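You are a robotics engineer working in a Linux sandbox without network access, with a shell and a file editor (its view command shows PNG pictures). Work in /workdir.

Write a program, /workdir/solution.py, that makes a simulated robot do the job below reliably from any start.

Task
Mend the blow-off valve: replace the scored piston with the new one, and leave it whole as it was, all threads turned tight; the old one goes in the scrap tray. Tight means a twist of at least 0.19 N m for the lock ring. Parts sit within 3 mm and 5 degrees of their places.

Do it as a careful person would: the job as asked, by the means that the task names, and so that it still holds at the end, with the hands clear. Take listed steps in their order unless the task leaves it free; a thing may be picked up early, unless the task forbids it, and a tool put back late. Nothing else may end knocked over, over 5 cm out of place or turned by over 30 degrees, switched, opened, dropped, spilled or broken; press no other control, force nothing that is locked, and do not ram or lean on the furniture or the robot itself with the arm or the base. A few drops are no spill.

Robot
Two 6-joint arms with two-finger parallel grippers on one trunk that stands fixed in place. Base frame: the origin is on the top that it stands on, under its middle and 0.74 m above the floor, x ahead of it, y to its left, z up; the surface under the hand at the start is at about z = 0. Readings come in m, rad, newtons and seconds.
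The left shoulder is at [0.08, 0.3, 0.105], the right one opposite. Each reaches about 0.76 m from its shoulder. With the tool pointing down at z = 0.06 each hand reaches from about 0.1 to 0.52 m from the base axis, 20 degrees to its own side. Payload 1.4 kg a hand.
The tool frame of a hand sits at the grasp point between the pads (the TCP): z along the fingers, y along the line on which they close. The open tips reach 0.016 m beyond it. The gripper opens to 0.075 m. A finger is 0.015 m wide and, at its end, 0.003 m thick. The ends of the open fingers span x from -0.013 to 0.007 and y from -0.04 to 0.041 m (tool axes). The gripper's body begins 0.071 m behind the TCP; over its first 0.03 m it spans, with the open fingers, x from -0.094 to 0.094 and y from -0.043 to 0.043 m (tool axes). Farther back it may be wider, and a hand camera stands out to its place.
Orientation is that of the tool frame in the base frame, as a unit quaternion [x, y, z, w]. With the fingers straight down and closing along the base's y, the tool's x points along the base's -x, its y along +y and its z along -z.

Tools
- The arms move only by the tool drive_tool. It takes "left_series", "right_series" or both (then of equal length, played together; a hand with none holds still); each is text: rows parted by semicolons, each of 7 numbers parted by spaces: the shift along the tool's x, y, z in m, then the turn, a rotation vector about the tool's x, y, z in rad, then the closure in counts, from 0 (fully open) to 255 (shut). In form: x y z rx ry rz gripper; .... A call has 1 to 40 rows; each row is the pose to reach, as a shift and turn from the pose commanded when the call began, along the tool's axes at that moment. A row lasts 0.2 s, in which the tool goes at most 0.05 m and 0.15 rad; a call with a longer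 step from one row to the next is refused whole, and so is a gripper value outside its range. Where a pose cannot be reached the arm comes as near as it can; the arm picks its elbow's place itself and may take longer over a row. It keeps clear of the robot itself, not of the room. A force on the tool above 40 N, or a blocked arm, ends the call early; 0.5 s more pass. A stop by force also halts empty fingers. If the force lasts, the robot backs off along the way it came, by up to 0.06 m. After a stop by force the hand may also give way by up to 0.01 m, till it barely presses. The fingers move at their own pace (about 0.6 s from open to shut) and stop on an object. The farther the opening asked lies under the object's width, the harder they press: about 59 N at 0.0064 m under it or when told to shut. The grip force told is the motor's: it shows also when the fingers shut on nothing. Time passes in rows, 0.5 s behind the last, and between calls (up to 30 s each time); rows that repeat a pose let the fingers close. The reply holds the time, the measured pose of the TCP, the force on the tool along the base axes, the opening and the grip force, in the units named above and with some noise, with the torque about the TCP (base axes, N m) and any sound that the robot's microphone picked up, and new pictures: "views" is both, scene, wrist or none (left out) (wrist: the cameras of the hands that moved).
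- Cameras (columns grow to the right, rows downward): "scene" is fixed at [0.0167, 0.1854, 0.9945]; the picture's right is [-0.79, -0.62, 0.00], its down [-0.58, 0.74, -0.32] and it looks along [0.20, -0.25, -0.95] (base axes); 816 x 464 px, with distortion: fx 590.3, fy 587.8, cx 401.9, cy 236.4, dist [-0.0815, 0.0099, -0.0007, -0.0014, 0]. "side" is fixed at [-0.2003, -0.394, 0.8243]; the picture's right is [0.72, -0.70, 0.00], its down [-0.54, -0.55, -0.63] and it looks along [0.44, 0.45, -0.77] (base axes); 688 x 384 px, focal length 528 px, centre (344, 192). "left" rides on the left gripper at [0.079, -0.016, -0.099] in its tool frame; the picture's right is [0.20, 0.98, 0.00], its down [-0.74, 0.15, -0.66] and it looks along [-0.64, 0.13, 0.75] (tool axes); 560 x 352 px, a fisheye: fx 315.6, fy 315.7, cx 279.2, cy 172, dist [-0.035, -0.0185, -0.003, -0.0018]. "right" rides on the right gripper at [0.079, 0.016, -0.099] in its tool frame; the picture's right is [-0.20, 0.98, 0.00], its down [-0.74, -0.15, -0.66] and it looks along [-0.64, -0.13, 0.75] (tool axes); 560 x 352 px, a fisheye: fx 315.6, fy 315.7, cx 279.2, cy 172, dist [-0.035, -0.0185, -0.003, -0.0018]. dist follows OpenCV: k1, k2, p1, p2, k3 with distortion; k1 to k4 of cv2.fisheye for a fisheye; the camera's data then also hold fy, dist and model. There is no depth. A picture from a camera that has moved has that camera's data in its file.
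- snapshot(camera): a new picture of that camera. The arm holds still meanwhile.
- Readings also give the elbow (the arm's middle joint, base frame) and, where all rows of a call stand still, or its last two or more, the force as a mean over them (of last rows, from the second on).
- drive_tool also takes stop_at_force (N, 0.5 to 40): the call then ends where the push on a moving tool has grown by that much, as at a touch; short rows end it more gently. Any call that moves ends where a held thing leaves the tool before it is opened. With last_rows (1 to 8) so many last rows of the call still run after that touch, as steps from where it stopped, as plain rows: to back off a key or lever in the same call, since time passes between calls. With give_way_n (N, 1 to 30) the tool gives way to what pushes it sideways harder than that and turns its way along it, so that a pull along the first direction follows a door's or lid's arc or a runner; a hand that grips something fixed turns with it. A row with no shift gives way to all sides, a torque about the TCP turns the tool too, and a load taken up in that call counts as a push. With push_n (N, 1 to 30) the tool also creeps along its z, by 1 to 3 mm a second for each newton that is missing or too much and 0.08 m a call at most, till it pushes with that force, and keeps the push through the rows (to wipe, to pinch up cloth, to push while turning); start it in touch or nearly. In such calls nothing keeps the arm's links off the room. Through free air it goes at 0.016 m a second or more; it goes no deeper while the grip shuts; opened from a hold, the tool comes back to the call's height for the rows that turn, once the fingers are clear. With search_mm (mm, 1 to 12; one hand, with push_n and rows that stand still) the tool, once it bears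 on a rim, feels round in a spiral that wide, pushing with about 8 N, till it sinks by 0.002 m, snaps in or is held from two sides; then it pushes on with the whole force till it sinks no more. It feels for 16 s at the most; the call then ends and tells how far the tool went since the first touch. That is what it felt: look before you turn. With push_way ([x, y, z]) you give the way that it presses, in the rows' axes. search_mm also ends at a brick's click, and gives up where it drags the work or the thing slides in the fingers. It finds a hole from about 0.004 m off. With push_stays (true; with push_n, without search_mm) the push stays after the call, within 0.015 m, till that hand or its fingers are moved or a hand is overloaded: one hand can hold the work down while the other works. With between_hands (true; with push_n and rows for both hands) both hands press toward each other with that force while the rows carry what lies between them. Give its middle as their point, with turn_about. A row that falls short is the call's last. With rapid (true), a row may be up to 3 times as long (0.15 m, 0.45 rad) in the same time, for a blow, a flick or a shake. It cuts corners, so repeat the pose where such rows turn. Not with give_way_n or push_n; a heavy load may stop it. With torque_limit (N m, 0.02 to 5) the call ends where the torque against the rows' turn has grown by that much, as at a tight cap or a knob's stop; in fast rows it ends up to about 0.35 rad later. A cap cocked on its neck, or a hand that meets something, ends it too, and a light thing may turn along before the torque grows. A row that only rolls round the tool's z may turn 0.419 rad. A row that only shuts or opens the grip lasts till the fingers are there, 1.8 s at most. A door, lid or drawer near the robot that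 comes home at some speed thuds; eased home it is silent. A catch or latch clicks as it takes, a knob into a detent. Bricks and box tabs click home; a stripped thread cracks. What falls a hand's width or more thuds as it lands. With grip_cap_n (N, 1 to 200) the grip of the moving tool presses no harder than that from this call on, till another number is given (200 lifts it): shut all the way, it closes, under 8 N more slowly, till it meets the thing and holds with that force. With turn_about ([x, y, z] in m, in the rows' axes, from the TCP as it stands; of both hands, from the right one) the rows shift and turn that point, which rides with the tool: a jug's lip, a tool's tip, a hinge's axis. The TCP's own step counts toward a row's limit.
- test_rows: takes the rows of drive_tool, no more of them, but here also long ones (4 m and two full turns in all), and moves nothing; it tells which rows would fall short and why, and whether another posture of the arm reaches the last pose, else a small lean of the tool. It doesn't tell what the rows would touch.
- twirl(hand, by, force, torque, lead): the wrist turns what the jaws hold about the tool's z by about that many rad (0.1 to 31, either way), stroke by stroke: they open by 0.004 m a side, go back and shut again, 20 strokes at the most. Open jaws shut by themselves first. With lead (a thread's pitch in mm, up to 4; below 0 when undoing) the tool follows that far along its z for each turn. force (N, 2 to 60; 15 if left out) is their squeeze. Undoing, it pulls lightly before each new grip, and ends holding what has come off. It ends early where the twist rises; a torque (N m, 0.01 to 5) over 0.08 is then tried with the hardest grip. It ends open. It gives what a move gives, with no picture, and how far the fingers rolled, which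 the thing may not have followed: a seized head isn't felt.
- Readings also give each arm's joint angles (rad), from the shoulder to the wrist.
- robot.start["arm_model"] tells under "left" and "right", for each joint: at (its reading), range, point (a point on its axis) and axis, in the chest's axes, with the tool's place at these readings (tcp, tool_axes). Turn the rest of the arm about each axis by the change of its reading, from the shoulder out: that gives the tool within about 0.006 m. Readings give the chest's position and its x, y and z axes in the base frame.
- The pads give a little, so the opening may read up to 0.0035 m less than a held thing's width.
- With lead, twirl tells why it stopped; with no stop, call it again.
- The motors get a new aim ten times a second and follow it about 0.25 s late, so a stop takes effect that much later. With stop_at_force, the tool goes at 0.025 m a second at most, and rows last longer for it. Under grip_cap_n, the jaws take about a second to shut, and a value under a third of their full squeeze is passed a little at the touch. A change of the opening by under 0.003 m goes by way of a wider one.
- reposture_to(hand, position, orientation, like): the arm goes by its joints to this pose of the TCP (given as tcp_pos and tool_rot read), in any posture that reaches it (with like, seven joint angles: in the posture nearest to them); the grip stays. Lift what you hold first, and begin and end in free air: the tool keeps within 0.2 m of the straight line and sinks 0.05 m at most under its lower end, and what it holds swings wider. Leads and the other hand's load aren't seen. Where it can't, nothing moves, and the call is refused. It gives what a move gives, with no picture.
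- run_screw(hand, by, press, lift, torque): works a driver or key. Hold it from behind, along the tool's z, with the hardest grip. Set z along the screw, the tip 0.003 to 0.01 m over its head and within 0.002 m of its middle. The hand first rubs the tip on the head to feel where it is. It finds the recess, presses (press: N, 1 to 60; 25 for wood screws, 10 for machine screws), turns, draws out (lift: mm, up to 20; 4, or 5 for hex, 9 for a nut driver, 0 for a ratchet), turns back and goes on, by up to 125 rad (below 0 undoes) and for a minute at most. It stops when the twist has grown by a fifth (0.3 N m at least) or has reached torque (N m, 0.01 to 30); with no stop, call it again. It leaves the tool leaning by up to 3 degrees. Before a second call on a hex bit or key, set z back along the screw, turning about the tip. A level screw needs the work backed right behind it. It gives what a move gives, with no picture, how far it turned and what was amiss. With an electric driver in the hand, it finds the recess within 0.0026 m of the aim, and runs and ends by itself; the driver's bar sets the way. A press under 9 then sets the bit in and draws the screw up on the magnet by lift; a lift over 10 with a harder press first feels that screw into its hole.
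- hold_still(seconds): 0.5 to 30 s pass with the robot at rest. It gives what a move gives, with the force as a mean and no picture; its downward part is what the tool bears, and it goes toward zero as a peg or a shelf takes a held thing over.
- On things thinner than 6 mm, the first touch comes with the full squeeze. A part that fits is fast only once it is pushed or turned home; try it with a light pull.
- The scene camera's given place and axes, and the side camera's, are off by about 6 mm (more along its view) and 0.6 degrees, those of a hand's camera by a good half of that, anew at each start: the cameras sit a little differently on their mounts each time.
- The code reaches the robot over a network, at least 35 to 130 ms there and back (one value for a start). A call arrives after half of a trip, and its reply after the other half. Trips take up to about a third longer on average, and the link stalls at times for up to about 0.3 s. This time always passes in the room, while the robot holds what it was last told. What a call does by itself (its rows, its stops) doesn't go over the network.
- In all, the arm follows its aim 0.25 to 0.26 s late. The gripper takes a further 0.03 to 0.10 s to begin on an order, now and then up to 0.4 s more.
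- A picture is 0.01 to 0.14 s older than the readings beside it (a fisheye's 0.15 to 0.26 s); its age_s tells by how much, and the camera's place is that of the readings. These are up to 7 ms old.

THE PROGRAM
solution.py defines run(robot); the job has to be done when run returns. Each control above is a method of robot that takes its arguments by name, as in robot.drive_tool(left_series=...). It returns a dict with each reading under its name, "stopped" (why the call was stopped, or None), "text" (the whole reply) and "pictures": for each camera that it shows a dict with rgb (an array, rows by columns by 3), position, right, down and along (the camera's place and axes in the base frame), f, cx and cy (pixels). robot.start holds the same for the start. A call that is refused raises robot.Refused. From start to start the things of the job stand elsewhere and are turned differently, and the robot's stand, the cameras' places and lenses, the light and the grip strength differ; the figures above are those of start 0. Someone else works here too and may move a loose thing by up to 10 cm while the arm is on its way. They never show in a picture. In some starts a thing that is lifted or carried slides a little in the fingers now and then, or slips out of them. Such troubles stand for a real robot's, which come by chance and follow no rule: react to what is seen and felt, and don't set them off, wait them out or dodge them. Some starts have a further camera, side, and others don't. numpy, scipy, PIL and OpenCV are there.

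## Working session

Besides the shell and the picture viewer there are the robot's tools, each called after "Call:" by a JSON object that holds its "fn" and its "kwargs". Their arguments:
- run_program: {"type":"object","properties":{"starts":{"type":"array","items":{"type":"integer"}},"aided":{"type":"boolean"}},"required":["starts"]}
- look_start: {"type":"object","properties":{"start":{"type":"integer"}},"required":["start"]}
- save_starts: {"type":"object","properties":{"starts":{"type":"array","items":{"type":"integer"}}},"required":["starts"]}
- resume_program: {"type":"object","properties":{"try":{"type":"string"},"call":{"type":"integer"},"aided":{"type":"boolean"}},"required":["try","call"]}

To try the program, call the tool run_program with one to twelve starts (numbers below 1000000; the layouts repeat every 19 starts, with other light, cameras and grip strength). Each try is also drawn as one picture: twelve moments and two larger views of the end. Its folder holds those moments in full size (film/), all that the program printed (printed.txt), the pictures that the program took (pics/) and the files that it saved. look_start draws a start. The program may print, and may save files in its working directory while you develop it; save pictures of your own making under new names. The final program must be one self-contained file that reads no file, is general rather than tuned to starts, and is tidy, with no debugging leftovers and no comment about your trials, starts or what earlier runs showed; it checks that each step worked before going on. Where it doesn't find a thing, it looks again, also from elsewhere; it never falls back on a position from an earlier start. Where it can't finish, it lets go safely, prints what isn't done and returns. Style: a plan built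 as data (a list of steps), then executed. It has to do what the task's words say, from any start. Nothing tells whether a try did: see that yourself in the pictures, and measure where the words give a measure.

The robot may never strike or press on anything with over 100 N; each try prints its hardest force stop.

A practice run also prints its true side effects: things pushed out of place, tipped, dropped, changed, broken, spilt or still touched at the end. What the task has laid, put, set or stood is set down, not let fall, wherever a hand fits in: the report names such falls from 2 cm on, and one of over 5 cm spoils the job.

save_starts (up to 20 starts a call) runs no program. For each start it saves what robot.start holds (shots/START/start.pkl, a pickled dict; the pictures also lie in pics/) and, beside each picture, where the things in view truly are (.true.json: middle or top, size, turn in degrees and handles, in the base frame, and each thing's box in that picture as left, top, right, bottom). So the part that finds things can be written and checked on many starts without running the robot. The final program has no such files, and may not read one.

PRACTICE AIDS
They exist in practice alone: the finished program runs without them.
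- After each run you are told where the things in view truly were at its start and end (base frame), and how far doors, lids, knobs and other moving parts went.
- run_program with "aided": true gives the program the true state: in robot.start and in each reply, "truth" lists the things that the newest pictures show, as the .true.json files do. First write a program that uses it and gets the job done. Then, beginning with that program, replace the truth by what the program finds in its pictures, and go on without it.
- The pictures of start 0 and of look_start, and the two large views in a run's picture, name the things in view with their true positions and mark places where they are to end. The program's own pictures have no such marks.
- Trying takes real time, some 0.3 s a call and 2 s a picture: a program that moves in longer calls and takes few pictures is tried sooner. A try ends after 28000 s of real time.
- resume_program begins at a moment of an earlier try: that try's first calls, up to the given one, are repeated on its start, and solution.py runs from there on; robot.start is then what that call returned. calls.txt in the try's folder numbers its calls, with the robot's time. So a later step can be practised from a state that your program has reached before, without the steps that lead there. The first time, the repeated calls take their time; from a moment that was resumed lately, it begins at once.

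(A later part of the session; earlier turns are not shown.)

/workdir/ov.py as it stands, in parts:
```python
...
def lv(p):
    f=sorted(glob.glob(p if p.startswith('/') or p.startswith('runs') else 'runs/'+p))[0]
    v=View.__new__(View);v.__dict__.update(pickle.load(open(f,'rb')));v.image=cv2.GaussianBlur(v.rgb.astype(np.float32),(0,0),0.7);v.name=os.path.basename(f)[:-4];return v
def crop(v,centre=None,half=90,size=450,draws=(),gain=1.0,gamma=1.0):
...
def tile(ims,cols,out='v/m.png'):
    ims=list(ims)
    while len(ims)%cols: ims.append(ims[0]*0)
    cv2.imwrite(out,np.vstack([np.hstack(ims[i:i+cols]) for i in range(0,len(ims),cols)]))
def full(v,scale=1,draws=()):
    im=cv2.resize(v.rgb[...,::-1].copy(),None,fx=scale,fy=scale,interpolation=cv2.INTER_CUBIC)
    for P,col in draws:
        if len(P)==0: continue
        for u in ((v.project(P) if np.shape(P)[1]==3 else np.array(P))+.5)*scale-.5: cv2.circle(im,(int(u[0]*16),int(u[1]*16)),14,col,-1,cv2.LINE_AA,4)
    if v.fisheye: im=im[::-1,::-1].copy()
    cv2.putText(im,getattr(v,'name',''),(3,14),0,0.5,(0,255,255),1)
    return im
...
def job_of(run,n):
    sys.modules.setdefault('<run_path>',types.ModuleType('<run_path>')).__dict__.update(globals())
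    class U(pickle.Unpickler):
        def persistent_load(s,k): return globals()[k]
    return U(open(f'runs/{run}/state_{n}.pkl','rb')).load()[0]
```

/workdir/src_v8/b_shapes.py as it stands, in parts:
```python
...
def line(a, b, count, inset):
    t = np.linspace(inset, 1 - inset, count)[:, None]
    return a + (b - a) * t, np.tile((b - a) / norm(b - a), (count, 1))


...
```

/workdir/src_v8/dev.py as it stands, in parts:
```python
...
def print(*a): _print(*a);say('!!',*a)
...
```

```bash
cd /workdir && sed -n 1,140p runs/032_start2015/out.txt | cut -c1-220
```

```text
kept 0 
== 0 survey new piston real 0 cpu 0
#1 3 t1 l [281.1 296.1 134.2] tilt [-0.2 -0.6] roll 1 F [1.3, -0.4, 0.7] Tz -0.03 w 75.0 0.1
-- park
#2 20 t6 l [146.7 523.8 154.4] tilt [ 0.  -0.3] roll 0 F [0.8, 0.3, 0.0] Tz 0.0 w 75.0 0.1
#3 6 t8 r [ 282.5 -297.7  139.1] tilt [-1.9  0.2] roll -1 F [2.0, -0.2, 0.9] Tz -0.01 w 75.0 0.1
-- park
#4 20 t12 r [ 148.3 -525.2  155.1] tilt [ 0. -0.] roll -0 F [1.2, -1.1, 0.8] Tz -0.01 w 75.0 0.0
-- park
-- park
-- park
      fit ? 0.88 [-2.8 -2.6 -0.   0.   0.  -0.4] at [167.2 -74.6  -0. ]
-- locate new piston
-- park
         try 0.83 merit 43 tilt 1 way -100
         try 0.57 merit 13 tilt 90 way -12
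         try 0.61 merit 16 tilt 90 way 31
         try 0.55 merit 11 tilt 90 way 56
         try 0.56 merit 12 tilt 90 way 103
         try 0.57 merit 14 tilt 90 way 113
         try 0.58 merit 14 tilt 90 way 156
         try 0.59 merit 16 tilt 90 way -177
         try 0.57 merit 13 tilt 90 way -145
         try 0.56 merit 12 tilt 90 way -134
         try 0.56 merit 12 tilt 90 way -35
      found new piston (array([180.8, 238.9,  -0.1]), 'tilt 1 way -100')
      truth new piston [161 202  27] y36 t0
kept 8 
== end real 24 cpu 4
kept 8 
== 1 lay_aside lock ring real 24 cpu 4
-- take_off lock ring left
-- park
-- train
#9 1 t17 l [-36.8 407.6 154.4] tilt [-0.1 -0.2] roll 0 F [0.9, 0.7, 0.0] Tz -0.01 w 75.0 0.0
#10 31 t24 l [-44.9  66.2 155.9] tilt [-0.2  0.1] roll 0 F [-0.4, 1.2, -1.4] Tz 0.08 w 75.0 0.0
mount True [  83.2  -16.3 -103.1]
      fit valve 0.72 [-14.8 -67.   12.5  -5.3  -3.3   1.9] at 
      fit valve 0.31 [-27.7 -66.   17.2  -9.8   2.1   0.6] at 
      fit valve 0.27 [  2.3 -77.7  34.6  -4.3  -4.1   8.9] at 
      fit valve 0.22 [-18.6 -64.2  33.7 -14.3   3.4   3.1] at 
      fit valve 0.56 [  12.6 -100.3   15.3  -17.    -7.6   -0.3] at 
      fit valve 0.78 [ 25.2 -67.   12.6  -5.3  -3.5   1.9] at 
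      fit valve 0.78 [ 13.5 -38.8  12.5  -5.3  -3.4   1.9] at 
      fit valve 0.78 [-14.8 -27.1  12.5  -5.3  -3.5   1.9] at 
      fit valve 0.78 [-43.1 -38.8  12.4  -5.2  -3.4   1.9] at 
      fit valve 0.20 [-26.2 -60.8  35.    2.3  -4.5   1.5] at 
      fit valve 0.19 [ 39.4  42.5  44.5   1.5 -10.1   6.8] at 
      fit valve 0.18 [-38.2 -26.4 -14.7  -0.7   4.8   3.4] at 
      fit valve 0.17 [ 19.3  13.4 -58.6   3.3   3.4   0.5] at 
      fit valve 0.25 [ 65.4 -31.1   6.9  -2.3 -10.4   2.2] at 
      fit valve 0.78 [ 41.7 -10.5  12.5  -5.3  -3.4   1.9] at 
      fit valve 0.78 [-14.8  12.9  12.4  -5.2  -3.4   1.9] at 
      fit valve 0.46 [-62.5 -36.4 -30.7 -13.1   4.2   2.9] at 
#13 23 t34 l [-74.3   6.  140.4] tilt [ 0.4 -1.4] roll 70 F [-0.2, -0.7, 0.4] Tz -0.03 w 75.0 0.0
      fit valve 0.21 [0.7 9.7 1.2 0.3 0.4 1.1] at 
      fit valve 0.75 [37.2  6.6 -5.2 12.2 -1.9  3.7] at 
#16 29 t42 l [ 23.2  71.2 140.1] tilt [0.2 0.1] roll -70 F [0.1, 0.1, 1.1] Tz 0.05 w 75.0 0.1
      fit valve 0.56 [  3.5 -12.4   7.9  -0.2  -0.4  -0.9] at 
#18 16 t46 l [-27.7  41.3 154.7] tilt [ 0. -0.] roll 0 F [0.2, -0.1, -0.4] Tz 0.03 w 75.0 0.1
      fit valve 0.65 [-13.2  -6.5  -4.5   1.   -0.6   0.7] at 
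#20 17 t50 l [  1.2   2.1 147.8] tilt [-0.1  0.4] roll -81 F [1.7, -3.1, 2.2] Tz 0.07 w 75.0 0.0
#21 1 t51 l [  1.6   1.8 147.6] tilt [-0.1  0.4] roll -81 F [0.3, 0.7, -0.3] Tz 0.02 w 75.0 0.0
      fit valve 0.61 [-5.5  9.1  2.3  0.6  0.3  1. ] at 
      fit lock ring 0.49 [-0.5  1.8 -0.4 -1.5 -0.2 -0. ] at [182.9 118.   51.7]
      fit lock ring 0.47 [-0.1  2.6 -0.  -1.3  0.8  0. ] at [183.4 118.8  56. ]
      lift_of lock ring None
      truth lock ring [165  80  62] y-90 t0
#23 12 t55 l [ 1.4 -1.1 83.4] tilt [ 0.5 -1.2] roll -80 F [-0.9, 3.2, 7.7] Tz 0.03 w 75.0 0.1
#24 6 t57 l [ 1.7 -0.8 83.1] tilt [ 0.2 -1.1] roll -80 F [-0.2, 0.2, 13.8] Tz -0.01 w 75.0 0.0
#25 6 t58 l [ 1.1 -0.8 83.2] tilt [ 0.4 -1.5] roll -81 F [0.7, -1.5, 14.4] Tz 0.05 w 74.9 0.1
      fit valve 0.63 [-4.9  3.8 -1.2 -0.4  0.6 -0.3] at 
#27 6 t61 l [ 4.8 -4.8 84.9] tilt [ 0.9 -2.5] roll -81 F [0.1, 2.1, 12.1] Tz 0.17 w 74.9 0.1
#28 6 t62 l [ 4.4 -4.9 85.3] tilt [ 1.5 -2.9] roll -81 F [-1.2, -2.2, 15.3] Tz 0.08 w 74.9 0.2
#29 6 t64 l [ 4.3 -4.9 85.3] tilt [ 1.5 -2.9] roll -81 F [0.6, -2.4, 15.2] Tz 0.09 w 74.9 0.0
      fit valve 0.66 [-1.1 -0.5 -1.  -0.3  0.4  0.3] at 
#31 6 t66 l [ 5.  -4.7 86.4] tilt [ 1.6 -2.9] roll -81 F [0.7, -1.8, 14.7] Tz 0.08 w 74.9 0.0
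#32 6 t68 l [ 5.1 -4.6 86.4] tilt [ 1.5 -2.8] roll -81 F [0.4, -2.6, 15.2] Tz 0.07 w 74.9 0.1
#33 6 t70 l [ 5.1 -4.5 86.1] tilt [ 1.4 -2.8] roll -80 F [0.6, -2.2, 15.5] Tz 0.05 w 74.9 0.2
      fit valve 0.68 [-0.8 -0.  -0.1 -0.   0.2  0. ] at 
-- grip lock ring
#35 1 {'grip_cap_n': 35} t76 l [ 1.5  3.2 86.1] tilt [ 0.9 -1.3] roll -80 F [-0.8, 0.7, 14.5] Tz 0.04 w 45.2 31.8
!! lay_aside (lock ring): the fingers did not close on the lock ring
-- recover lock ring
-- free_hand
#36 1 t77 l [ 4.2 -2.2 86.3] tilt [ 1.8 -2.5] roll -81 F [0.3, -0.5, 13.3] Tz 0.07 w 60.2 0.1
-- locate lock ring
      stance l [183.4 116.2  52. ] r 221 score 1.00 roll 0.0 lean 0.00
#37 21 t82 l [ -2.3   3.8 149.4] tilt [-0.3  0.7] roll 0 F [-0.5, 0.3, -0.1] Tz -0.02 w 60.2 0.0
#38 6 t84 l [ -0.6   1.1 154.4] tilt [-0.3  0.1] roll -0 F [-0.1, 0.3, -1.1] Tz -0.02 w 60.2 0.0
      fit valve 0.65 [ 3.  -7.1 -2.5  0.7 -1.1 -1.1] at 
      fit lock ring 0.75 [-0.8 -0.3 -2.8  0.  -1.6 -0. ] at [182.6 115.8  49.2]
      fit lock ring 0.76 [-0.8 -0.2 -6.2  0.2 -1.9 -0. ] at [182.6 116.   49.8]
      lift_of lock ring -0.0021957615520988086
      truth lock ring [165  80  62] y-90 t0
-- take_off lock ring left
#40 18 t88 l [  1.5   1.3 147. ] tilt [-0.   0.2] roll -81 F [-0.5, 1.7, -2.9] Tz 0.02 w 60.2 0.0
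#41 1 t89 l [  1.1   1.1 147. ] tilt [-0.1  0. ] roll -81 F [-0.4, 0.5, 0.2] Tz -0.01 w 75.0 0.2
      fit valve 0.76 [-0.2  3.6  0.5 -1.1 -0.  -0.5] at 
      fit lock ring 0.72 [-2.5  0.9 -0.  -0.4 -1.7 -0. ] at [180.9 117.   52. ]
      fit lock ring 0.70 [-2.5  0.8 -3.7 -0.6 -1.9 -0. ] at [180.9 117.   52.3]
      lift_of lock ring -1.6069643695854063e-05
      truth lock ring [165  80  62] y-90 t0
#43 12 t92 l [ 0.7  1.4 71.4] tilt [ 0.1 -0.1] roll -81 F [-0.1, 1.3, 0.0] Tz -0.01 w 75.0 0.1
      fit valve 0.71 [-3.9  4.5  0.9 -0.2 -0.6  0.4] at 
#45 6 t95 l [ 0.8  1.3 70.5] tilt [-0. -0.] roll -81 F [-1.5, 4.1, -1.1] Tz 0.02 w 75.0 0.0
      fit valve 0.80 [ 0.3  0.2  0.2 -0.3 -0.5  0.1] at 
-- grip lock ring
#47 1 {'grip_cap_n': 35} t96 l [ 0.5  2.4 70.8] tilt [-0.8  0.6] roll -81 F [0.4, 1.3, 1.1] Tz 0.04 w 57.4 32.9
#48 22 t102 l [ 1.8 -6.8 68.7] tilt [ 0.7 -0.8] roll 80 F [0.0, -3.4, 0.2] Tz -0.01 w 57.2 31.0 part [ 3.9 -6.3 50. ]
#49 6 t103 l [ 1.9 -6.6 69.7] tilt [ 0.7 -0.5] roll 81 F [-1.4, 0.2, -14.4] Tz -0.05 w 57.2 31.2 part [ 4.  -5.9 50.9]
#50 4 t105 l [ 1.9 -6.6 69. ] tilt [ 0.7 -0.6] roll 81 F [-0.7, -3.9, -0.1] Tz -0.01 w 57.2 31.1 part [ 4.  -6.  50.3]
-- release
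#51 1 t106 l [ 0.8 -4.  71.4] tilt [ 0.7 -0.4] roll 81 F [1.2, -3.1, -0.1] Tz -0.03 w 75.0 0.0
#52 23 t111 l [ 2.2 -0.5 74.7] tilt [0.  0.2] roll -80 F [1.6, -1.0, 0.6] Tz 0.03 w 75.0 0.1
#53 6 t113 l [ 1.3  0.6 72.4] tilt [-0.  0.] roll -81 F [0.0, -0.8, 0.0] Tz -0.01 w 75.0 0.1
      fit valve 0.78 [ 0.6 -0.1  0.2 -0.1 -0.1  0.1] at 
-- grip lock ring
#55 1 {'grip_cap_n': 35} t114 l [-0.4  2.  72.1] tilt [-0.3  0.3] roll -81 F [-0.8, -0.4, 0.0] Tz 0.01 w 57.2 32.3
#56 22 t119 l [ 1.1 -6.5 69.8] tilt [ 0.8 -1. ] roll 80 F [0.8, -3.6, -0.7] Tz -0.04 w 57.0 31.8 part [ 2.4 -6.5 50.4]
#57 6 t121 l [ 1.6 -6.6 70.9] tilt [ 0.6 -0.2] roll 81 F [0.7, -3.3, -15.3] Tz -0.06 w 56.8 32.1 part [ 2.8 -6.3 51.5]
#58 4 t122 l [ 1.8 -6.9 70.3] tilt [ 0.7 -0.4] roll 81 F [2.2, -6.2, 0.8] Tz -0.06 w 56.8 30.9 part [ 3.  -6.7 50.9]
-- release
#59 1 t124 l [ 0.5 -4.  71.6] tilt [ 0.6 -0.2] roll 80 F [0.7, -1.6, 0.2] Tz 0.01 w 74.9 0.1
#60 23 t129 l [ 2.3  1.3 73.9] tilt [0.  0.2] roll -81 F [0.1, 1.7, -1.5] Tz 0.02 w 74.9 0.0
#61 6 t130 l [ 1.7  0.7 72.1] tilt [-0.  0.] roll -81 F [1.2, -0.8, -0.2] Tz -0.01 w 74.9 0.0
      fit valve 0.77 [-0.3 -0.3  0.   0.   0.1 -0. ] at 
-- grip lock ring
#63 1 {'grip_cap_n': 35} t132 l [ 0.9  3.1 71.7] tilt [-0.   0.3] roll -81 F [-0.4, -0.1, 0.0] Tz -0.01 w 56.8 32.2
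#64 22 t137 l [ 0.2 -6.4 69.6] tilt [ 0.5 -0.9] roll 80 F [0.1, -3.9, -3.1] Tz -0.04 w 56.6 30.8 part [ 3.1 -5.5 51.3]
#65 6 t139 l [ 0.4 -6.3 70.5] tilt [ 0.6 -0.7] roll 81 F [-1.8, 1.2, -18.0] Tz -0.06 w 56.6 31.1 part [ 3.3 -5.3 52.1]
#66 4 t140 l [ 0.3 -6.4 69.6] tilt [ 0.5 -0.8] roll 81 F [1.5, -4.2, -0.6] Tz -0.01 w 56.6 30.1 part [ 3.1 -5.5 51.3]
-- release
#67 1 t141 l [-1.  -2.1 71.8] tilt [ 0.4 -0.3] roll 81 F [0.3, -1.4, 0.1] Tz 0.0 w 74.7 0.2
#68 23 t147 l [ 2.2  0.6 74.8] tilt [0.1 0.3] roll -80 F [-2.2, 4.0, -3.1] Tz 0.09 w 74.7 0.0
#69 6 t148 l [ 1.2  1.  72.9] tilt [-0.1 -0. ] roll -80 F [-1.7, 2.7, -2.4] Tz 0.08 w 74.7 0.1
      fit valve 0.79 [ 0.3  0.5 -0.3 -0.   0.   0.2] at 
-- grip lock ring
#71 1 {'grip_cap_n': 35} t150 l [-0.8  1.6 73.5] tilt [-0.3  0.2] roll -80 F [1.5, -0.4, 1.2] Tz -0.02 w 56.4 32.0
#72 22 t155 l [ 1.  -6.8 71.6] tilt [ 0.9 -1. ] roll 80 F [1.1, -2.3, -1.7] Tz -0.08 w 56.2 31.9 part [ 1.7 -6.9 52.1]
```

```bash
cd /workdir && cat q21.py; ls runs/032_start2015 runs/032_start2015/views | head -80; cat runs/032_start2015/printed.txt | cut -c1-200
```

```text
from ov import *
import cov,re
X=[]
for d in sorted(glob.glob('runs/02[178]_*')+glob.glob('runs/032_*')):
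    kept=sorted(set(int(x) for x in re.findall(r'kept (\d+)',open(d+'/out.txt').read())))
    n=int(d.split('start')[1]);tv=next(np.array(x['centre']) for x in shot(n%19)[1]['things'] if x['name']=='lock ring')
    job,step=cov.U(open(f'{d}/state_{kept[min(2,len(kept)-1)]}.pkl','rb')).load();e=(job.bench.axis-tv)[:2]*1e3;s=job.main.offsets[6:8]*1e3
    if job.trained: X.append([*e,*s])
X=np.array(X);print(len(X),'rms error',np.sqrt((X[:,:2]**2).mean(0)),'left after shift',np.sqrt(((X[:,:2]-X[:,2:])**2).mean(0)),'max',abs(X[:,:2]-X[:,2:]).max(0))
print(np.round(X[np.argsort(-norm(X[:,:2],axis=1))[:8]]))
runs/032_start2015:
calls.txt
film
film.png
log.pkl
out.txt
pics
printed.txt
solution.py
state_0.pkl
state_8.pkl
views

runs/032_start2015/views:
0005_scene.pkl
0006_scene.pkl
0007_scene.pkl
0008_scene.pkl
0012_l_.pkl
0014_l_.pkl
0015_l_.pkl
0017_l_.pkl
0019_l_.pkl
0022_l_.pkl
0026_l_.pkl
0030_l_.pkl
0034_l_.pkl
0039_l_.pkl
0042_l_.pkl
0044_l_.pkl
0046_l_.pkl
0054_l_.pkl
0062_l_.pkl
0070_l_.pkl
0078_l_.pkl
0086_l_.pkl
0094_l_.pkl
0098_l_lockring.pkl
0100_l_lockring.pkl
0102_l_lockring.pkl
0108_l_lockring.pkl
0114_l_.pkl
0117_l_.pkl
0120_l_.pkl
0122_l_.pkl
0124_l_lockring.pkl
0129_l_lockring.pkl
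0135_l_.pkl
0138_l_.pkl
0141_l_.pkl
0143_l_.pkl
0145_l_lockring.pkl
0148_l_lockring.pkl
0153_l_lockring.pkl
0159_l_.pkl
0162_l_.pkl
0165_l_.pkl
0167_l_.pkl
0169_l_lockring.pkl
0174_l_lockring.pkl
0180_l_.pkl
0183_l_.pkl
0186_l_.pkl
0189_l_.pkl
0191_l_lockring.pkl
0194_l_lockring.pkl
0198_l_lockring.pkl
0204_l_.pkl
0207_l_.pkl
0210_l_.pkl
0212_l_.pkl
0214_l_lockring.pkl
lay_aside (lock ring): the fingers did not close on the lock ring
lay_aside (lock ring): the left hand fell short
lay_aside (lock ring): the left hand fell short
lay_aside (lock ring): the left hand fell short
lay_aside (lock ring): the left hand fell short
lay_aside (lock ring): the left hand fell short
lay_aside (lock ring): the left hand fell short
lay_aside (lock ring): the left hand fell short
FAILED lay_aside lock ring 8 attempts failed
```

```bash
cd /workdir && grep -n -B14 -A6 "fell short" runs/032_start2015/out.txt | cut -c1-260 | sed -n 1,130p
```

```text
176-#99 13 t214 l [ -1.1   0.6 150. ] tilt [-0.1  0. ] roll 80 F [-4.5, 3.9, -5.2] Tz 0.14 w 56.4 29.2 part [  0.8   1.5 131.3]
177-      truth lock ring [167  85 141] y-54 t1
178-      fit lock ring 0.73 [-3.6  0.1  0.8 -0.3 -0.8  0. ] at [-5.7  0.1 19.5]
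179-      hold [-5.7  0.1 19.5] lean -0.9
180-      fit valve 0.78 [ 2.4 -2.5  0.2  0.1 -0.3  0.1] at 
181-      stance l [245. 335.   0.] r 188 score 1.00 roll 0.0 lean 0.00
182-      stance l [245. 335.   0.] r 188 score 1.00 roll 0.0 lean -0.02
183--- set_down
184-      stance l [245. 335.   0.] r 188 score 1.00 roll 0.0 lean -0.02
185-#101 22 t220 l [ 55.6 218.1  58.9] tilt [-0.6 -0.1] roll -0 F [0.6, -0.4, 0.5] Tz -0.01 w 56.2 28.9 part [ 61.  219.2  39.4]
186-      truth lock ring [209 294  43] y-68 t2
187-      fit lock ring 0.69 [-3.6  0.1  4.9  0.1 -0.3  0. ] at [-5.6  0.1 23.6]
188-      hold [-5.6  0.1 23.6] lean -0.4
189-   # 103 drive_tool TEXT ["left hand out of reach, approached as far as the arm can: row 4 (row 4: the arm would meet the robot's body; short by 0.004 m and 0.0 rad)"]
190:!! lay_aside (lock ring): the left hand fell short
191--- recover lock ring
192--- free_hand
193-#104 12 t224 l [ 56.7 218.  152.6] tilt [-0.6 -0.2] roll 0 F [-2.2, 0.1, -4.1] Tz 0.03 w 56.2 28.8 part [ 61.9 219.  128.9]
194-      stance l [245. 380.   0.] r 202 score 1.00 roll 0.0 lean 0.00
195-      stance l [245. 380.   0.] r 202 score 1.00 roll 0.0 lean -0.01
196--- set_down
197-      stance l [245. 380.   0.] r 202 score 1.00 roll 0.0 lean -0.01
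198-   # 105 drive_tool TEXT ["left hand out of reach, approached as far as the arm can: row 8 (row 8: the arm would meet the robot's body; short by 0.004 m and 0.0 rad)"]
199:!! lay_aside (lock ring): the left hand fell short
200--- recover lock ring
201--- free_hand
202-#106 9 t229 l [ 57.9 261.3 153.4] tilt [-0.2  0. ] roll -0 F [-1.9, 0.6, -1.5] Tz -0.03 w 56.2 28.8 part [ 63.  263.6 129.7]
203-      stance l [260. 290.   0.] r 200 score 1.00 roll 0.0 lean 0.00
204-      stance l [260. 290.   0.] r 200 score 1.00 roll 0.0 lean -0.01
205--- set_down
--
249-      colour lock ring 0.97 0.38
250-      found lock ring (array([260.4, 288.3,   0.2]), 'tilt 1 way -33')
251-      truth lock ring [230 252  10] y-81 t0
252--- grip lock ring
253-#123 1 {'grip_cap_n': 35} t254 l [ 76.8 172.4  19. ] tilt [ 0.3 -0.2] roll 1 F [0.8, 0.3, -0.2] Tz 0.05 w 56.2 33.0
254-      truth lock ring [230 253  10] y-81 t0
255-      fit lock ring 0.72 [ 0.5  0.2 -0.6 -0.8  1.4 -0. ] at [ 0.4  0.2 18.2]
256-      hold [ 0.4  0.2 18.2] lean 1.6
257-#125 4 t256 l [ 76.1 172.8  42.4] tilt [ 0. -0.] roll 1 F [3.3, -1.0, -0.6] Tz -0.02 w 56.2 32.7 part [ 75.7 173.1  24.2]
258-      stance l [215. 410.   0.] r 190 score 1.00 roll 0.0 lean 0.00
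259-      stance l [215. 410.   0.] r 190 score 1.00 roll 0.0 lean 0.03
260--- set_down
261-      stance l [215. 410.   0.] r 190 score 1.00 roll 0.0 lean 0.03
262-   # 126 drive_tool TEXT ["left hand out of reach, approached as far as the arm can: row 15 (row 15: the arm would meet the robot's body; short by 0.015 m and 0.0 rad)"]
263:!! lay_aside (lock ring): the left hand fell short
264--- recover lock ring
265--- free_hand
266-#127 6 t261 l [ 31.8 294.9 147.7] tilt [1.6 0.4] roll -0 F [-0.4, -1.6, -2.6] Tz 0.03 w 56.2 33.1 part [ 31.9 295.  129.5]
267-      stance l [275. 410.   0.] r 242 score 1.00 roll 0.0 lean 0.00
268-      stance l [275. 410.   0.] r 242 score 1.00 roll 0.0 lean 0.03
269--- set_down
--
321-#146 4 t288 l [ 90.6 292.1  41.7] tilt [0.1 0.1] roll 1 F [-0.3, 0.1, -1.6] Tz 0.03 w 56.4 32.5 part [ 91.  292.4  22.4]
322-      stance l [275. 245.   0.] r 222 score 0.85 roll 1.5 lean 0.00
323-      stance l [275. 230.   0.] r 226 score 0.85 roll 1.5 lean 0.00
324-      stance l [245. 440.   0.] r 232 score 1.00 roll 0.0 lean 0.00
325-      stance l [245. 440.   0.] r 232 score 1.00 roll 0.0 lean 0.01
326--- set_down
327-      stance l [245. 440.   0.] r 232 score 1.00 roll 0.0 lean 0.01
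328-#147 16 t292 l [ 60.7 323.8  58.5] tilt [0.2 0.4] roll -0 F [1.7, 0.6, -0.3] Tz 0.01 w 56.2 32.3 part [ 61.1 324.2  39.2]
329-      truth lock ring [198 395  44] y-42 t3
330-      fit lock ring 0.71 [ 0.3  0.2  4.5 -0.2 -0.8  0. ] at [-0.2  0.2 23.8]
331-      hold [-0.2  0.2 23.8] lean -0.3
332-#149 5 t294 l [ 62.5 325.1  32.3] tilt [-0.2 -0.1] roll 0 F [0.2, -0.6, 0.8] Tz 0.02 w 56.2 31.4 part [ 62.4 325.3   8.5]
333--- touch_down
334-   # 150 drive_tool TEXT ["left hand out of reach, approached as far as the arm can: row 2 (row 2: the arm would meet the robot's body; short by 0.006 m and 0.0 rad)"]
335:!! lay_aside (lock ring): the left hand fell short
336--- recover lock ring
337--- free_hand
338-#151 12 t298 l [ 60.3 326.5 152.4] tilt [-0.4 -0.5] roll -1 F [0.2, -0.1, -1.1] Tz -0.01 w 56.0 31.0 part [ 60.1 326.6 128.6]
339-      stance l [275. 245.   0.] r 222 score 0.85 roll 1.5 lean 0.00
340-      stance l [275. 230.   0.] r 226 score 0.85 roll 1.5 lean 0.00
341-      stance l [260. 245.   0.] r 207 score 1.00 roll 0.0 lean 0.00
--
387-      colour lock ring 0.98 0.34
388-      found lock ring (array([260. , 244.7,  -0.1]), 'tilt 1 way -43')
389-      truth lock ring [235 210  10] y-94 t0
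390--- grip lock ring
391-#168 1 {'grip_cap_n': 35} t325 l [ 75.7 128.8  18.7] tilt [-0.1 -0.2] roll 1 F [-0.9, 0.4, -0.1] Tz 0.01 w 56.2 30.9
392-      truth lock ring [235 210  10] y-94 t0
393-      fit lock ring 0.73 [ 0.2  0.3 -0.1 -0.6  1.  -0. ] at [-0.7  0.3 18.8]
394-      hold [-0.7  0.3 18.8] lean 1.0
395-#170 4 t326 l [ 75.6 128.8  42.4] tilt [-0.4 -0. ] roll 1 F [0.0, 0.2, -1.4] Tz 0.02 w 56.2 32.1 part [ 76.3 128.9  23.7]
396-      stance l [185. 455.   0.] r 199 score 1.00 roll 0.0 lean 0.00
397-      stance l [185. 455.   0.] r 199 score 1.00 roll 0.0 lean 0.02
398--- set_down
399-      stance l [185. 455.   0.] r 199 score 1.00 roll 0.0 lean 0.02
400-   # 171 drive_tool TEXT ["left hand out of reach, approached as far as the arm can: row 20 (row 20: the arm would meet the robot's body; short by 0.011 m and 0.0 rad)"]
401:!! lay_aside (lock ring): the left hand fell short
402--- recover lock ring
403--- free_hand
404-#172 6 t333 l [  4.2 339.3 148.5] tilt [0.8 0.5] roll 0 F [-1.3, -1.5, -1.8] Tz -0.02 w 56.2 31.8 part [  4.6 340.2 129.7]
405-      stance l [305. 440.   0.] r 282 score 1.00 roll 0.0 lean 0.00
406-      stance l [305. 440.   0.] r 282 score 1.00 roll 0.0 lean 0.02
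407--- set_down
--
457-      truth lock ring [260 404  10] y-49 t0
458-      fit lock ring 0.65 [ 0.5  0.3 -0.9 -0.8  1.9 -0. ] at [-1.9  0.3 18.5]
459-      hold [-2.4 -0.  19.4] lean -0.4
460-#192 4 t363 l [120.1 322.4  38.2] tilt [-0.6 -0.1] roll 1 F [-2.0, -1.6, -3.3] Tz 0.01 w 56.4 31.5 part [122.  323.6  18.8]
461-      stance l [80. 80.  0.] r 221 score -0.04 roll 0.6 lean 0.00
462-      stance l [245. 335.   0.] r 188 score 1.00 roll 0.0 lean 0.00
463-      stance l [245. 335.   0.] r 188 score 1.00 roll 0.0 lean -0.01
464--- set_down
465-      stance l [245. 335.   0.] r 188 score 1.00 roll 0.0 lean -0.01
466-#193 22 t368 l [ 60.7 217.5  58.2] tilt [-0.2 -0.5] roll 0 F [1.5, -0.2, 0.6] Tz 0.01 w 56.4 32.3 part [ 63.  217.7  38.9]
467-      truth lock ring [210 293  48] y-69 t0
468-      fit lock ring 0.71 [ 0.4  0.3 -0.8 -1.   1.6 -0. ] at [-2.1  0.3 18.6]
469-      hold [-2.1  0.3 18.6] lean 1.2
470-   # 195 drive_tool TEXT ["left hand out of reach, approached as far as the arm can: row 4 (row 4: the arm would meet the robot's body; short by 0.003 m and 0.0 rad)"]
471:!! lay_aside (lock ring): the left hand fell short
472--- recover lock ring
473--- free_hand
474-#196 11 t373 l [ 60.9 219.  147.5] tilt [ 1.1 -0.7] roll 0 F [-0.5, -0.8, -1.7] Tz 0.01 w 56.4 32.2 part [ 63.2 219.5 128.9]
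475-      stance l [80. 80.  0.] r 221 score -0.04 roll 0.6 lean 0.00
476-      stance l [ 80. 110.   0.] r 191 score -0.15 roll 0.3 lean 0.00
477-      stance l [80. 95.  0.] r 206 score -0.10 roll 0.6 lean 0.00
--
527--- grip lock ring
528-#213 1 {'grip_cap_n': 35} t400 l [ 90.2 354.6  17.7] tilt [0.1 0.3] roll 1 F [-6.0, -2.3, -0.1] Tz -0.09 w 56.6 31.8
529-      truth lock ring [226 431  10] y-40 t0
530-      fit lock ring 0.62 [ 0.9  0.4 -1.  -1.1  2.  -0. ] at [-0.8  0.4 18.9]
531-      hold [-1.6 -0.  19.9] lean 0.3
532-#215 4 t402 l [ 89.1 353.3  40. ] tilt [-0.2 -0.1] roll 1 F [2.5, 4.3, -0.5] Tz -0.06 w 56.6 31.6 part [ 90.3 354.3  20. ]
533-      stance l [80. 80.  0.] r 221 score -0.04 roll 0.6 lean 0.00
534-      stance l [ 80. 110.   0.] r 191 score -0.15 roll 0.3 lean 0.00
535-      stance l [80. 95.  0.] r 206 score -0.10 roll 0.6 lean 0.00
536-      stance l [155. 485.   0.] r 208 score 1.00 roll 0.0 lean 0.00
537-      stance l [155. 485.   0.] r 208 score 1.00 roll 0.0 lean 0.00
```

```bash
cd /workdir && cat > q22.py <<'E'
from ov import *
v=lv('032_start2015/views/0005_scene.pkl')
def plate(b,z): 
    c=np.array([[.04,.105],[-.04,.105],[-.04,-.105],[.04,-.105]])
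    return np.vstack([line(np.r_[a+b,z],np.r_[e+b,z],20,0)[0] for a,e in zip(c,np.roll(c,-1,0))])
P=np.vstack([plate(np.array([.06,.3]),.012),plate(np.array([.06,-.3]),.012)])
cv2.imwrite('v/m.png',full(v,2,[(P,(0,0,255))]))
j=job_of('032_start2015',8);print([h.base for h in j.hands])
E
python3 q22.py
```

```text
[array([0.06, 0.3 , 0.  ]), array([ 0.06, -0.3 ,  0.  ])]
```

View /workdir/v/m.png

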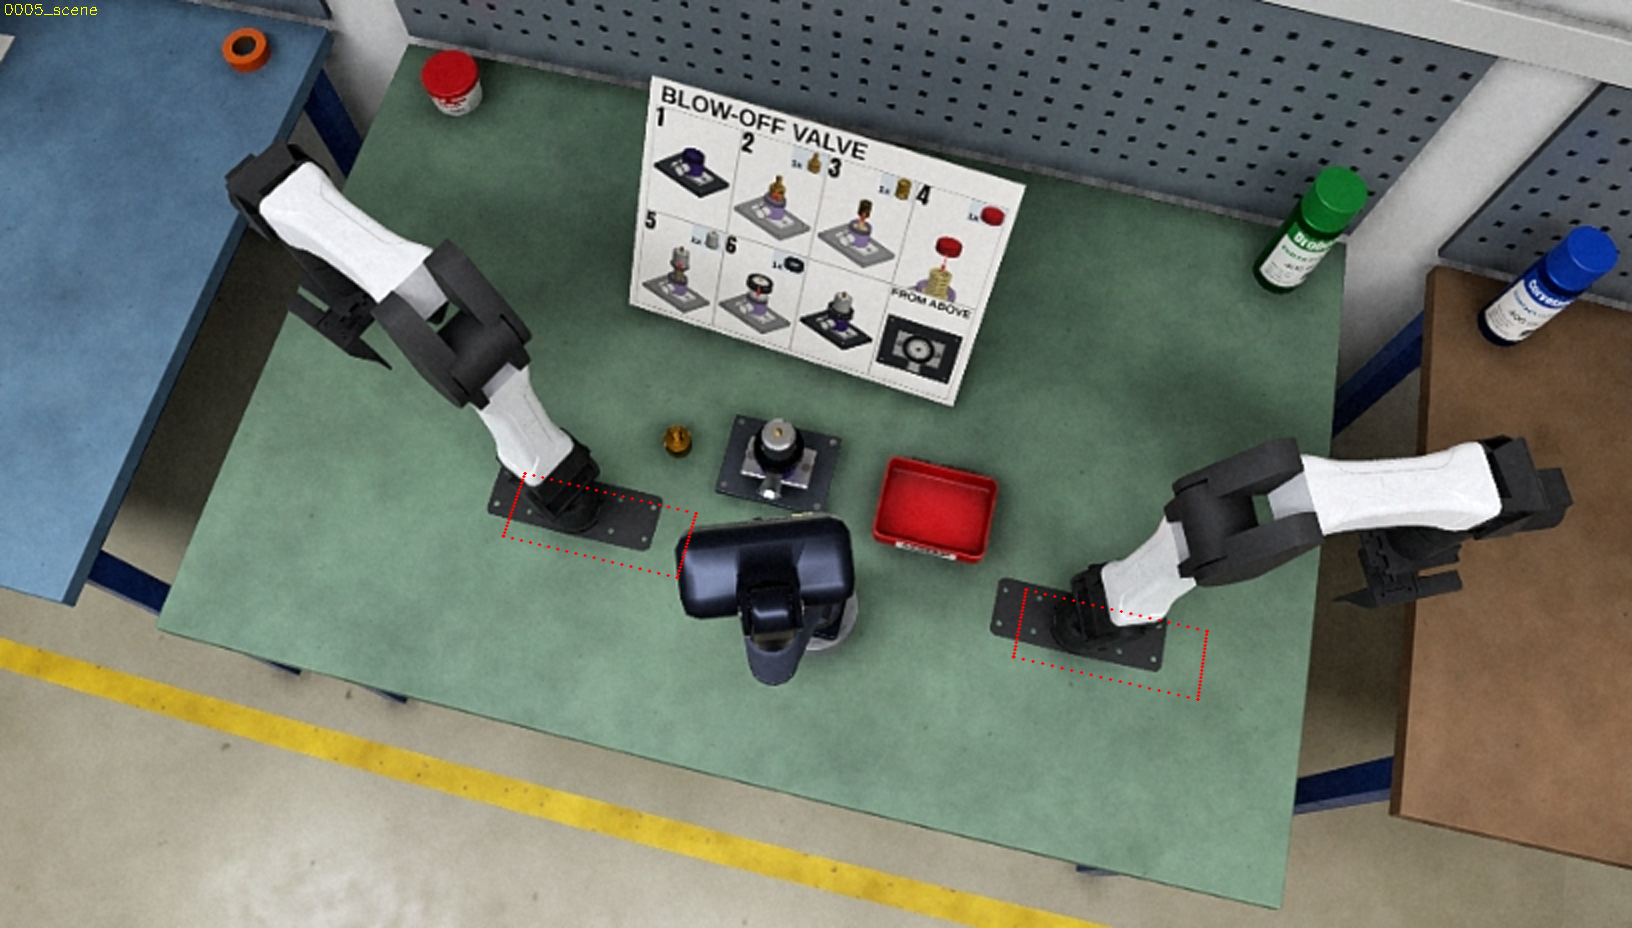

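```bash
cd /workdir && cat > q22.py <<'E'
from ov import *
ims=[]
for d in sorted(glob.glob('runs/032_*'))[:6]:
    v=lv(d+'/views/0005_scene.pkl')
    for y in .3,-.3: ims.append(crop(v,[.06,y,0],half=75,size=400,gamma=0.7))
tile(ims,4)
E
python3 q22.py; ls shots | wc -l; ls runs | sed 's/_start.*//' | sort | uniq -c | tr '\n' ' '
```

```text
79
      1 002       2 003       1 004       1 005       1 006       1 007       1 008       1 009       4 010       8 011       1 012      12 013       1 014       1 015      12 016       1 017      12 018       1 019       1 020      12 021      12 022      12 023       1 024      12 025       3 026       8 027      12 028      10 032 
```

View /workdir/v/m.png

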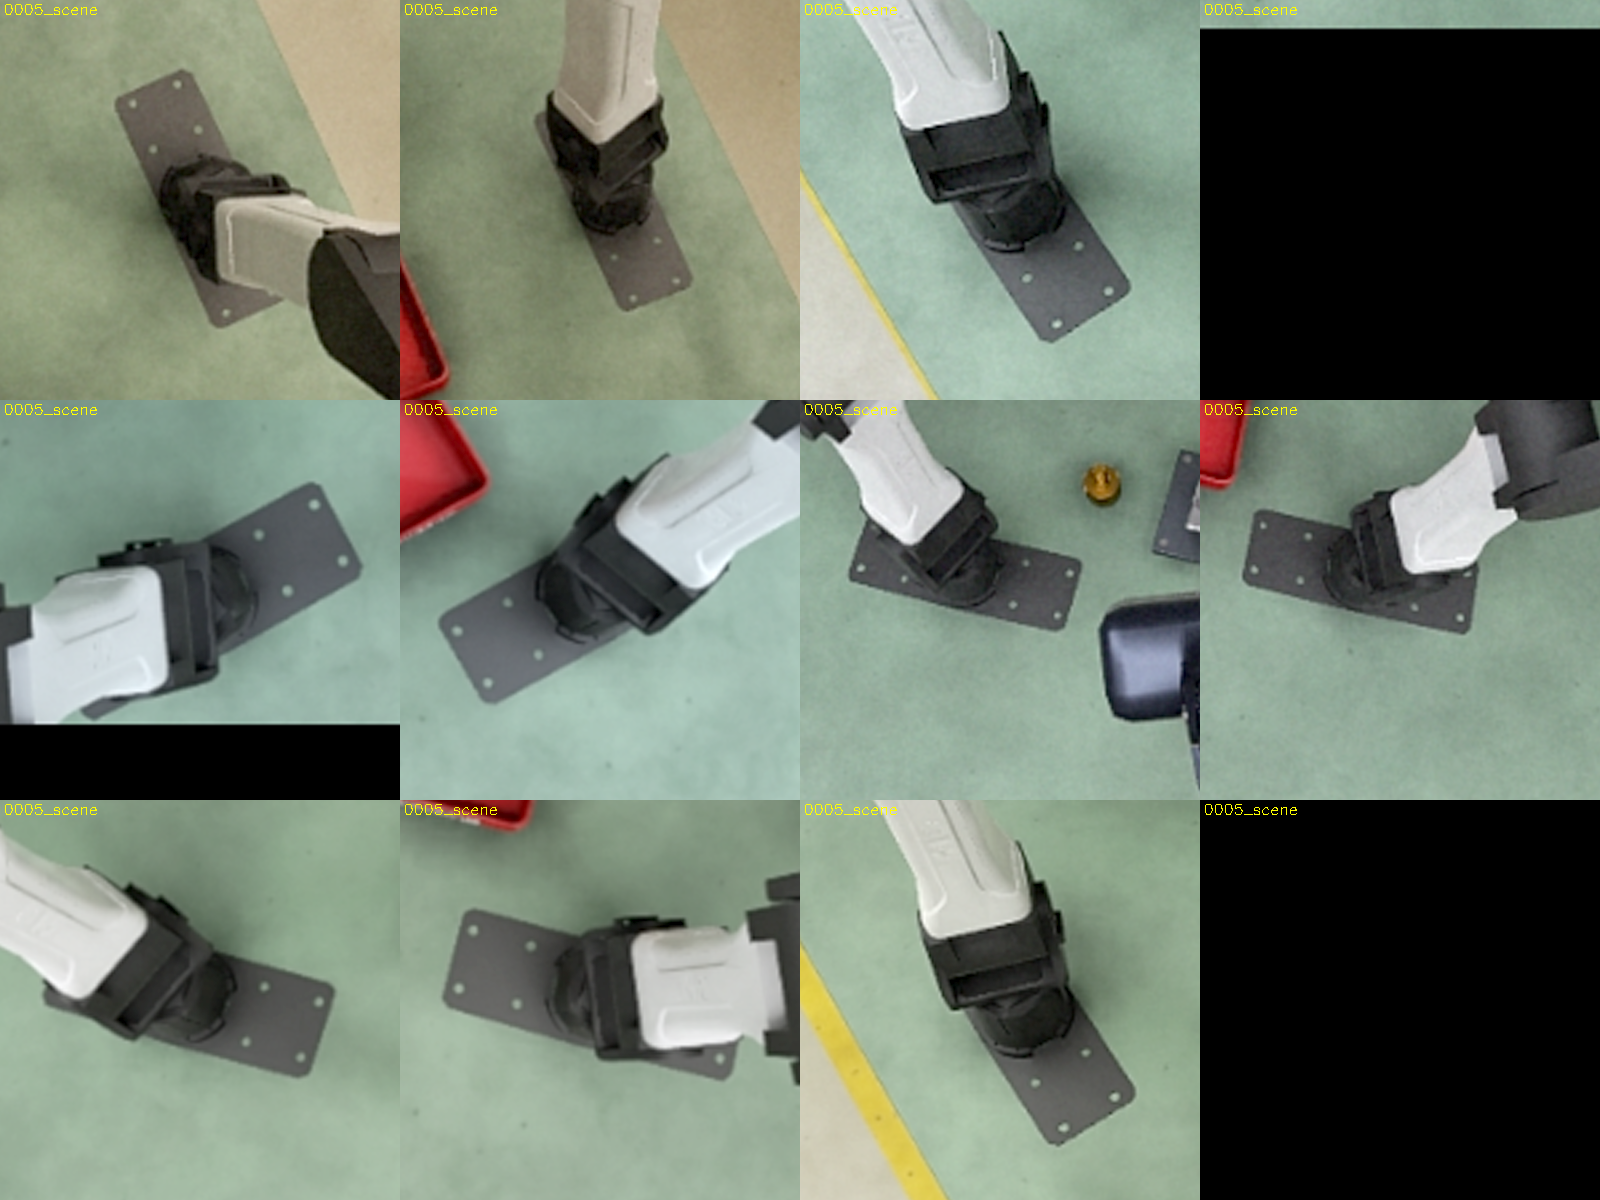

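```bash
cd /workdir && cat q16.py | head -40; ls runs/*/views/0005_scene.pkl | wc -l; ls runs/*/views/*side.pkl | wc -l; nproc
```

```text
"survey on saved starts"
from ov import *
import time
from multiprocessing import Pool
def items():
    for n in sorted(int(x) for x in os.listdir('shots')):
        d={}
        for f in glob.glob(f'shots/{n}/pics/*.true.json'): d.update({x['name']:x for x in json.load(open(f))['things']})
        for cam in 'scene','side': yield n,cam,d
    for r in sorted(glob.glob('runs/02[1678]_*')):
        for f in sorted(glob.glob(r+'/views/000[56]_s*.pkl')): yield int(r.split('start')[1]),f,None
def get(n,cam,d):
    if d is None:
        v=lv(cam);v.hidden=v.hidden&False;d=json.load(open(glob.glob(f'shots/{5000+(n-5000)%19}/pics/*scene.true.json')[0]))
        return v,{x['name']:x for x in d['things']},os.path.basename(cam)[5:-4]+'*'
    return shot(n,cam)[0],d,cam
def one(a):
    cv2.setNumThreads(1);v,d,cam=get(*a)
    if v is None: return None
    t0=time.process_time();V=find_valve(v);dt=time.process_time()-t0;T=find_tray(v)
    g=lambda k:np.array(d[k]['centre'][:2]) if k in d else np.full(2,np.nan)
    sup=0 if V is None else fit_valve(v,WHOLE,V,0)[1]
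    return a[0],cam,None if V is None else (V[:2,3]-g('lock ring'))*1e3,None if V is None else wrap(2*(yaw_of(V)-d['lock ring']['yaw']*DEG))/2/DEG,None if T is None else (T[:2,3]-g('scrap tray'))*1e3,find_leaflet(v) is not None,dt,sup
if __name__=='__main__':
    with Pool(2) as p: R=[r for r in p.map(one,list(items()),4) if r]
    pickle.dump(R,open('q16.pkl','wb'))
    for cam in 'scene','side':
        S=[r for r in R if r[1].startswith(cam)];e=np.array([norm(r[2]) for r in S if r[2] is not None])
        print(cam,len(S),'err',np.percentile(e,[50,90,97,100]),'cpu',max(r[6] for r in S),'yaw',np.unique(np.round([r[3] for r in S if r[3] is not None])))
        print('  support',np.percentile([r[7] for r in S if r[7]],[0,2,10,50]))
        print('  no valve',sorted((r[0]%19,r[0]) for r in S if r[2] is None))
        if cam=='scene': print('  no tray',sorted((r[0]%19,r[0]) for r in S if r[4] is None))
        if cam=='scene': print('  no leaflet',sorted((r[0]%19,r[0]) for r in S if not r[5]))
        print('  big',[(r[0]%19,r[0],r[2].round()) for r in S if r[2] is not None and norm(r[2])>25])
    print('layouts with side',sorted({r[0]%19 for r in R if r[1]=='side'}))
102
67
2
```

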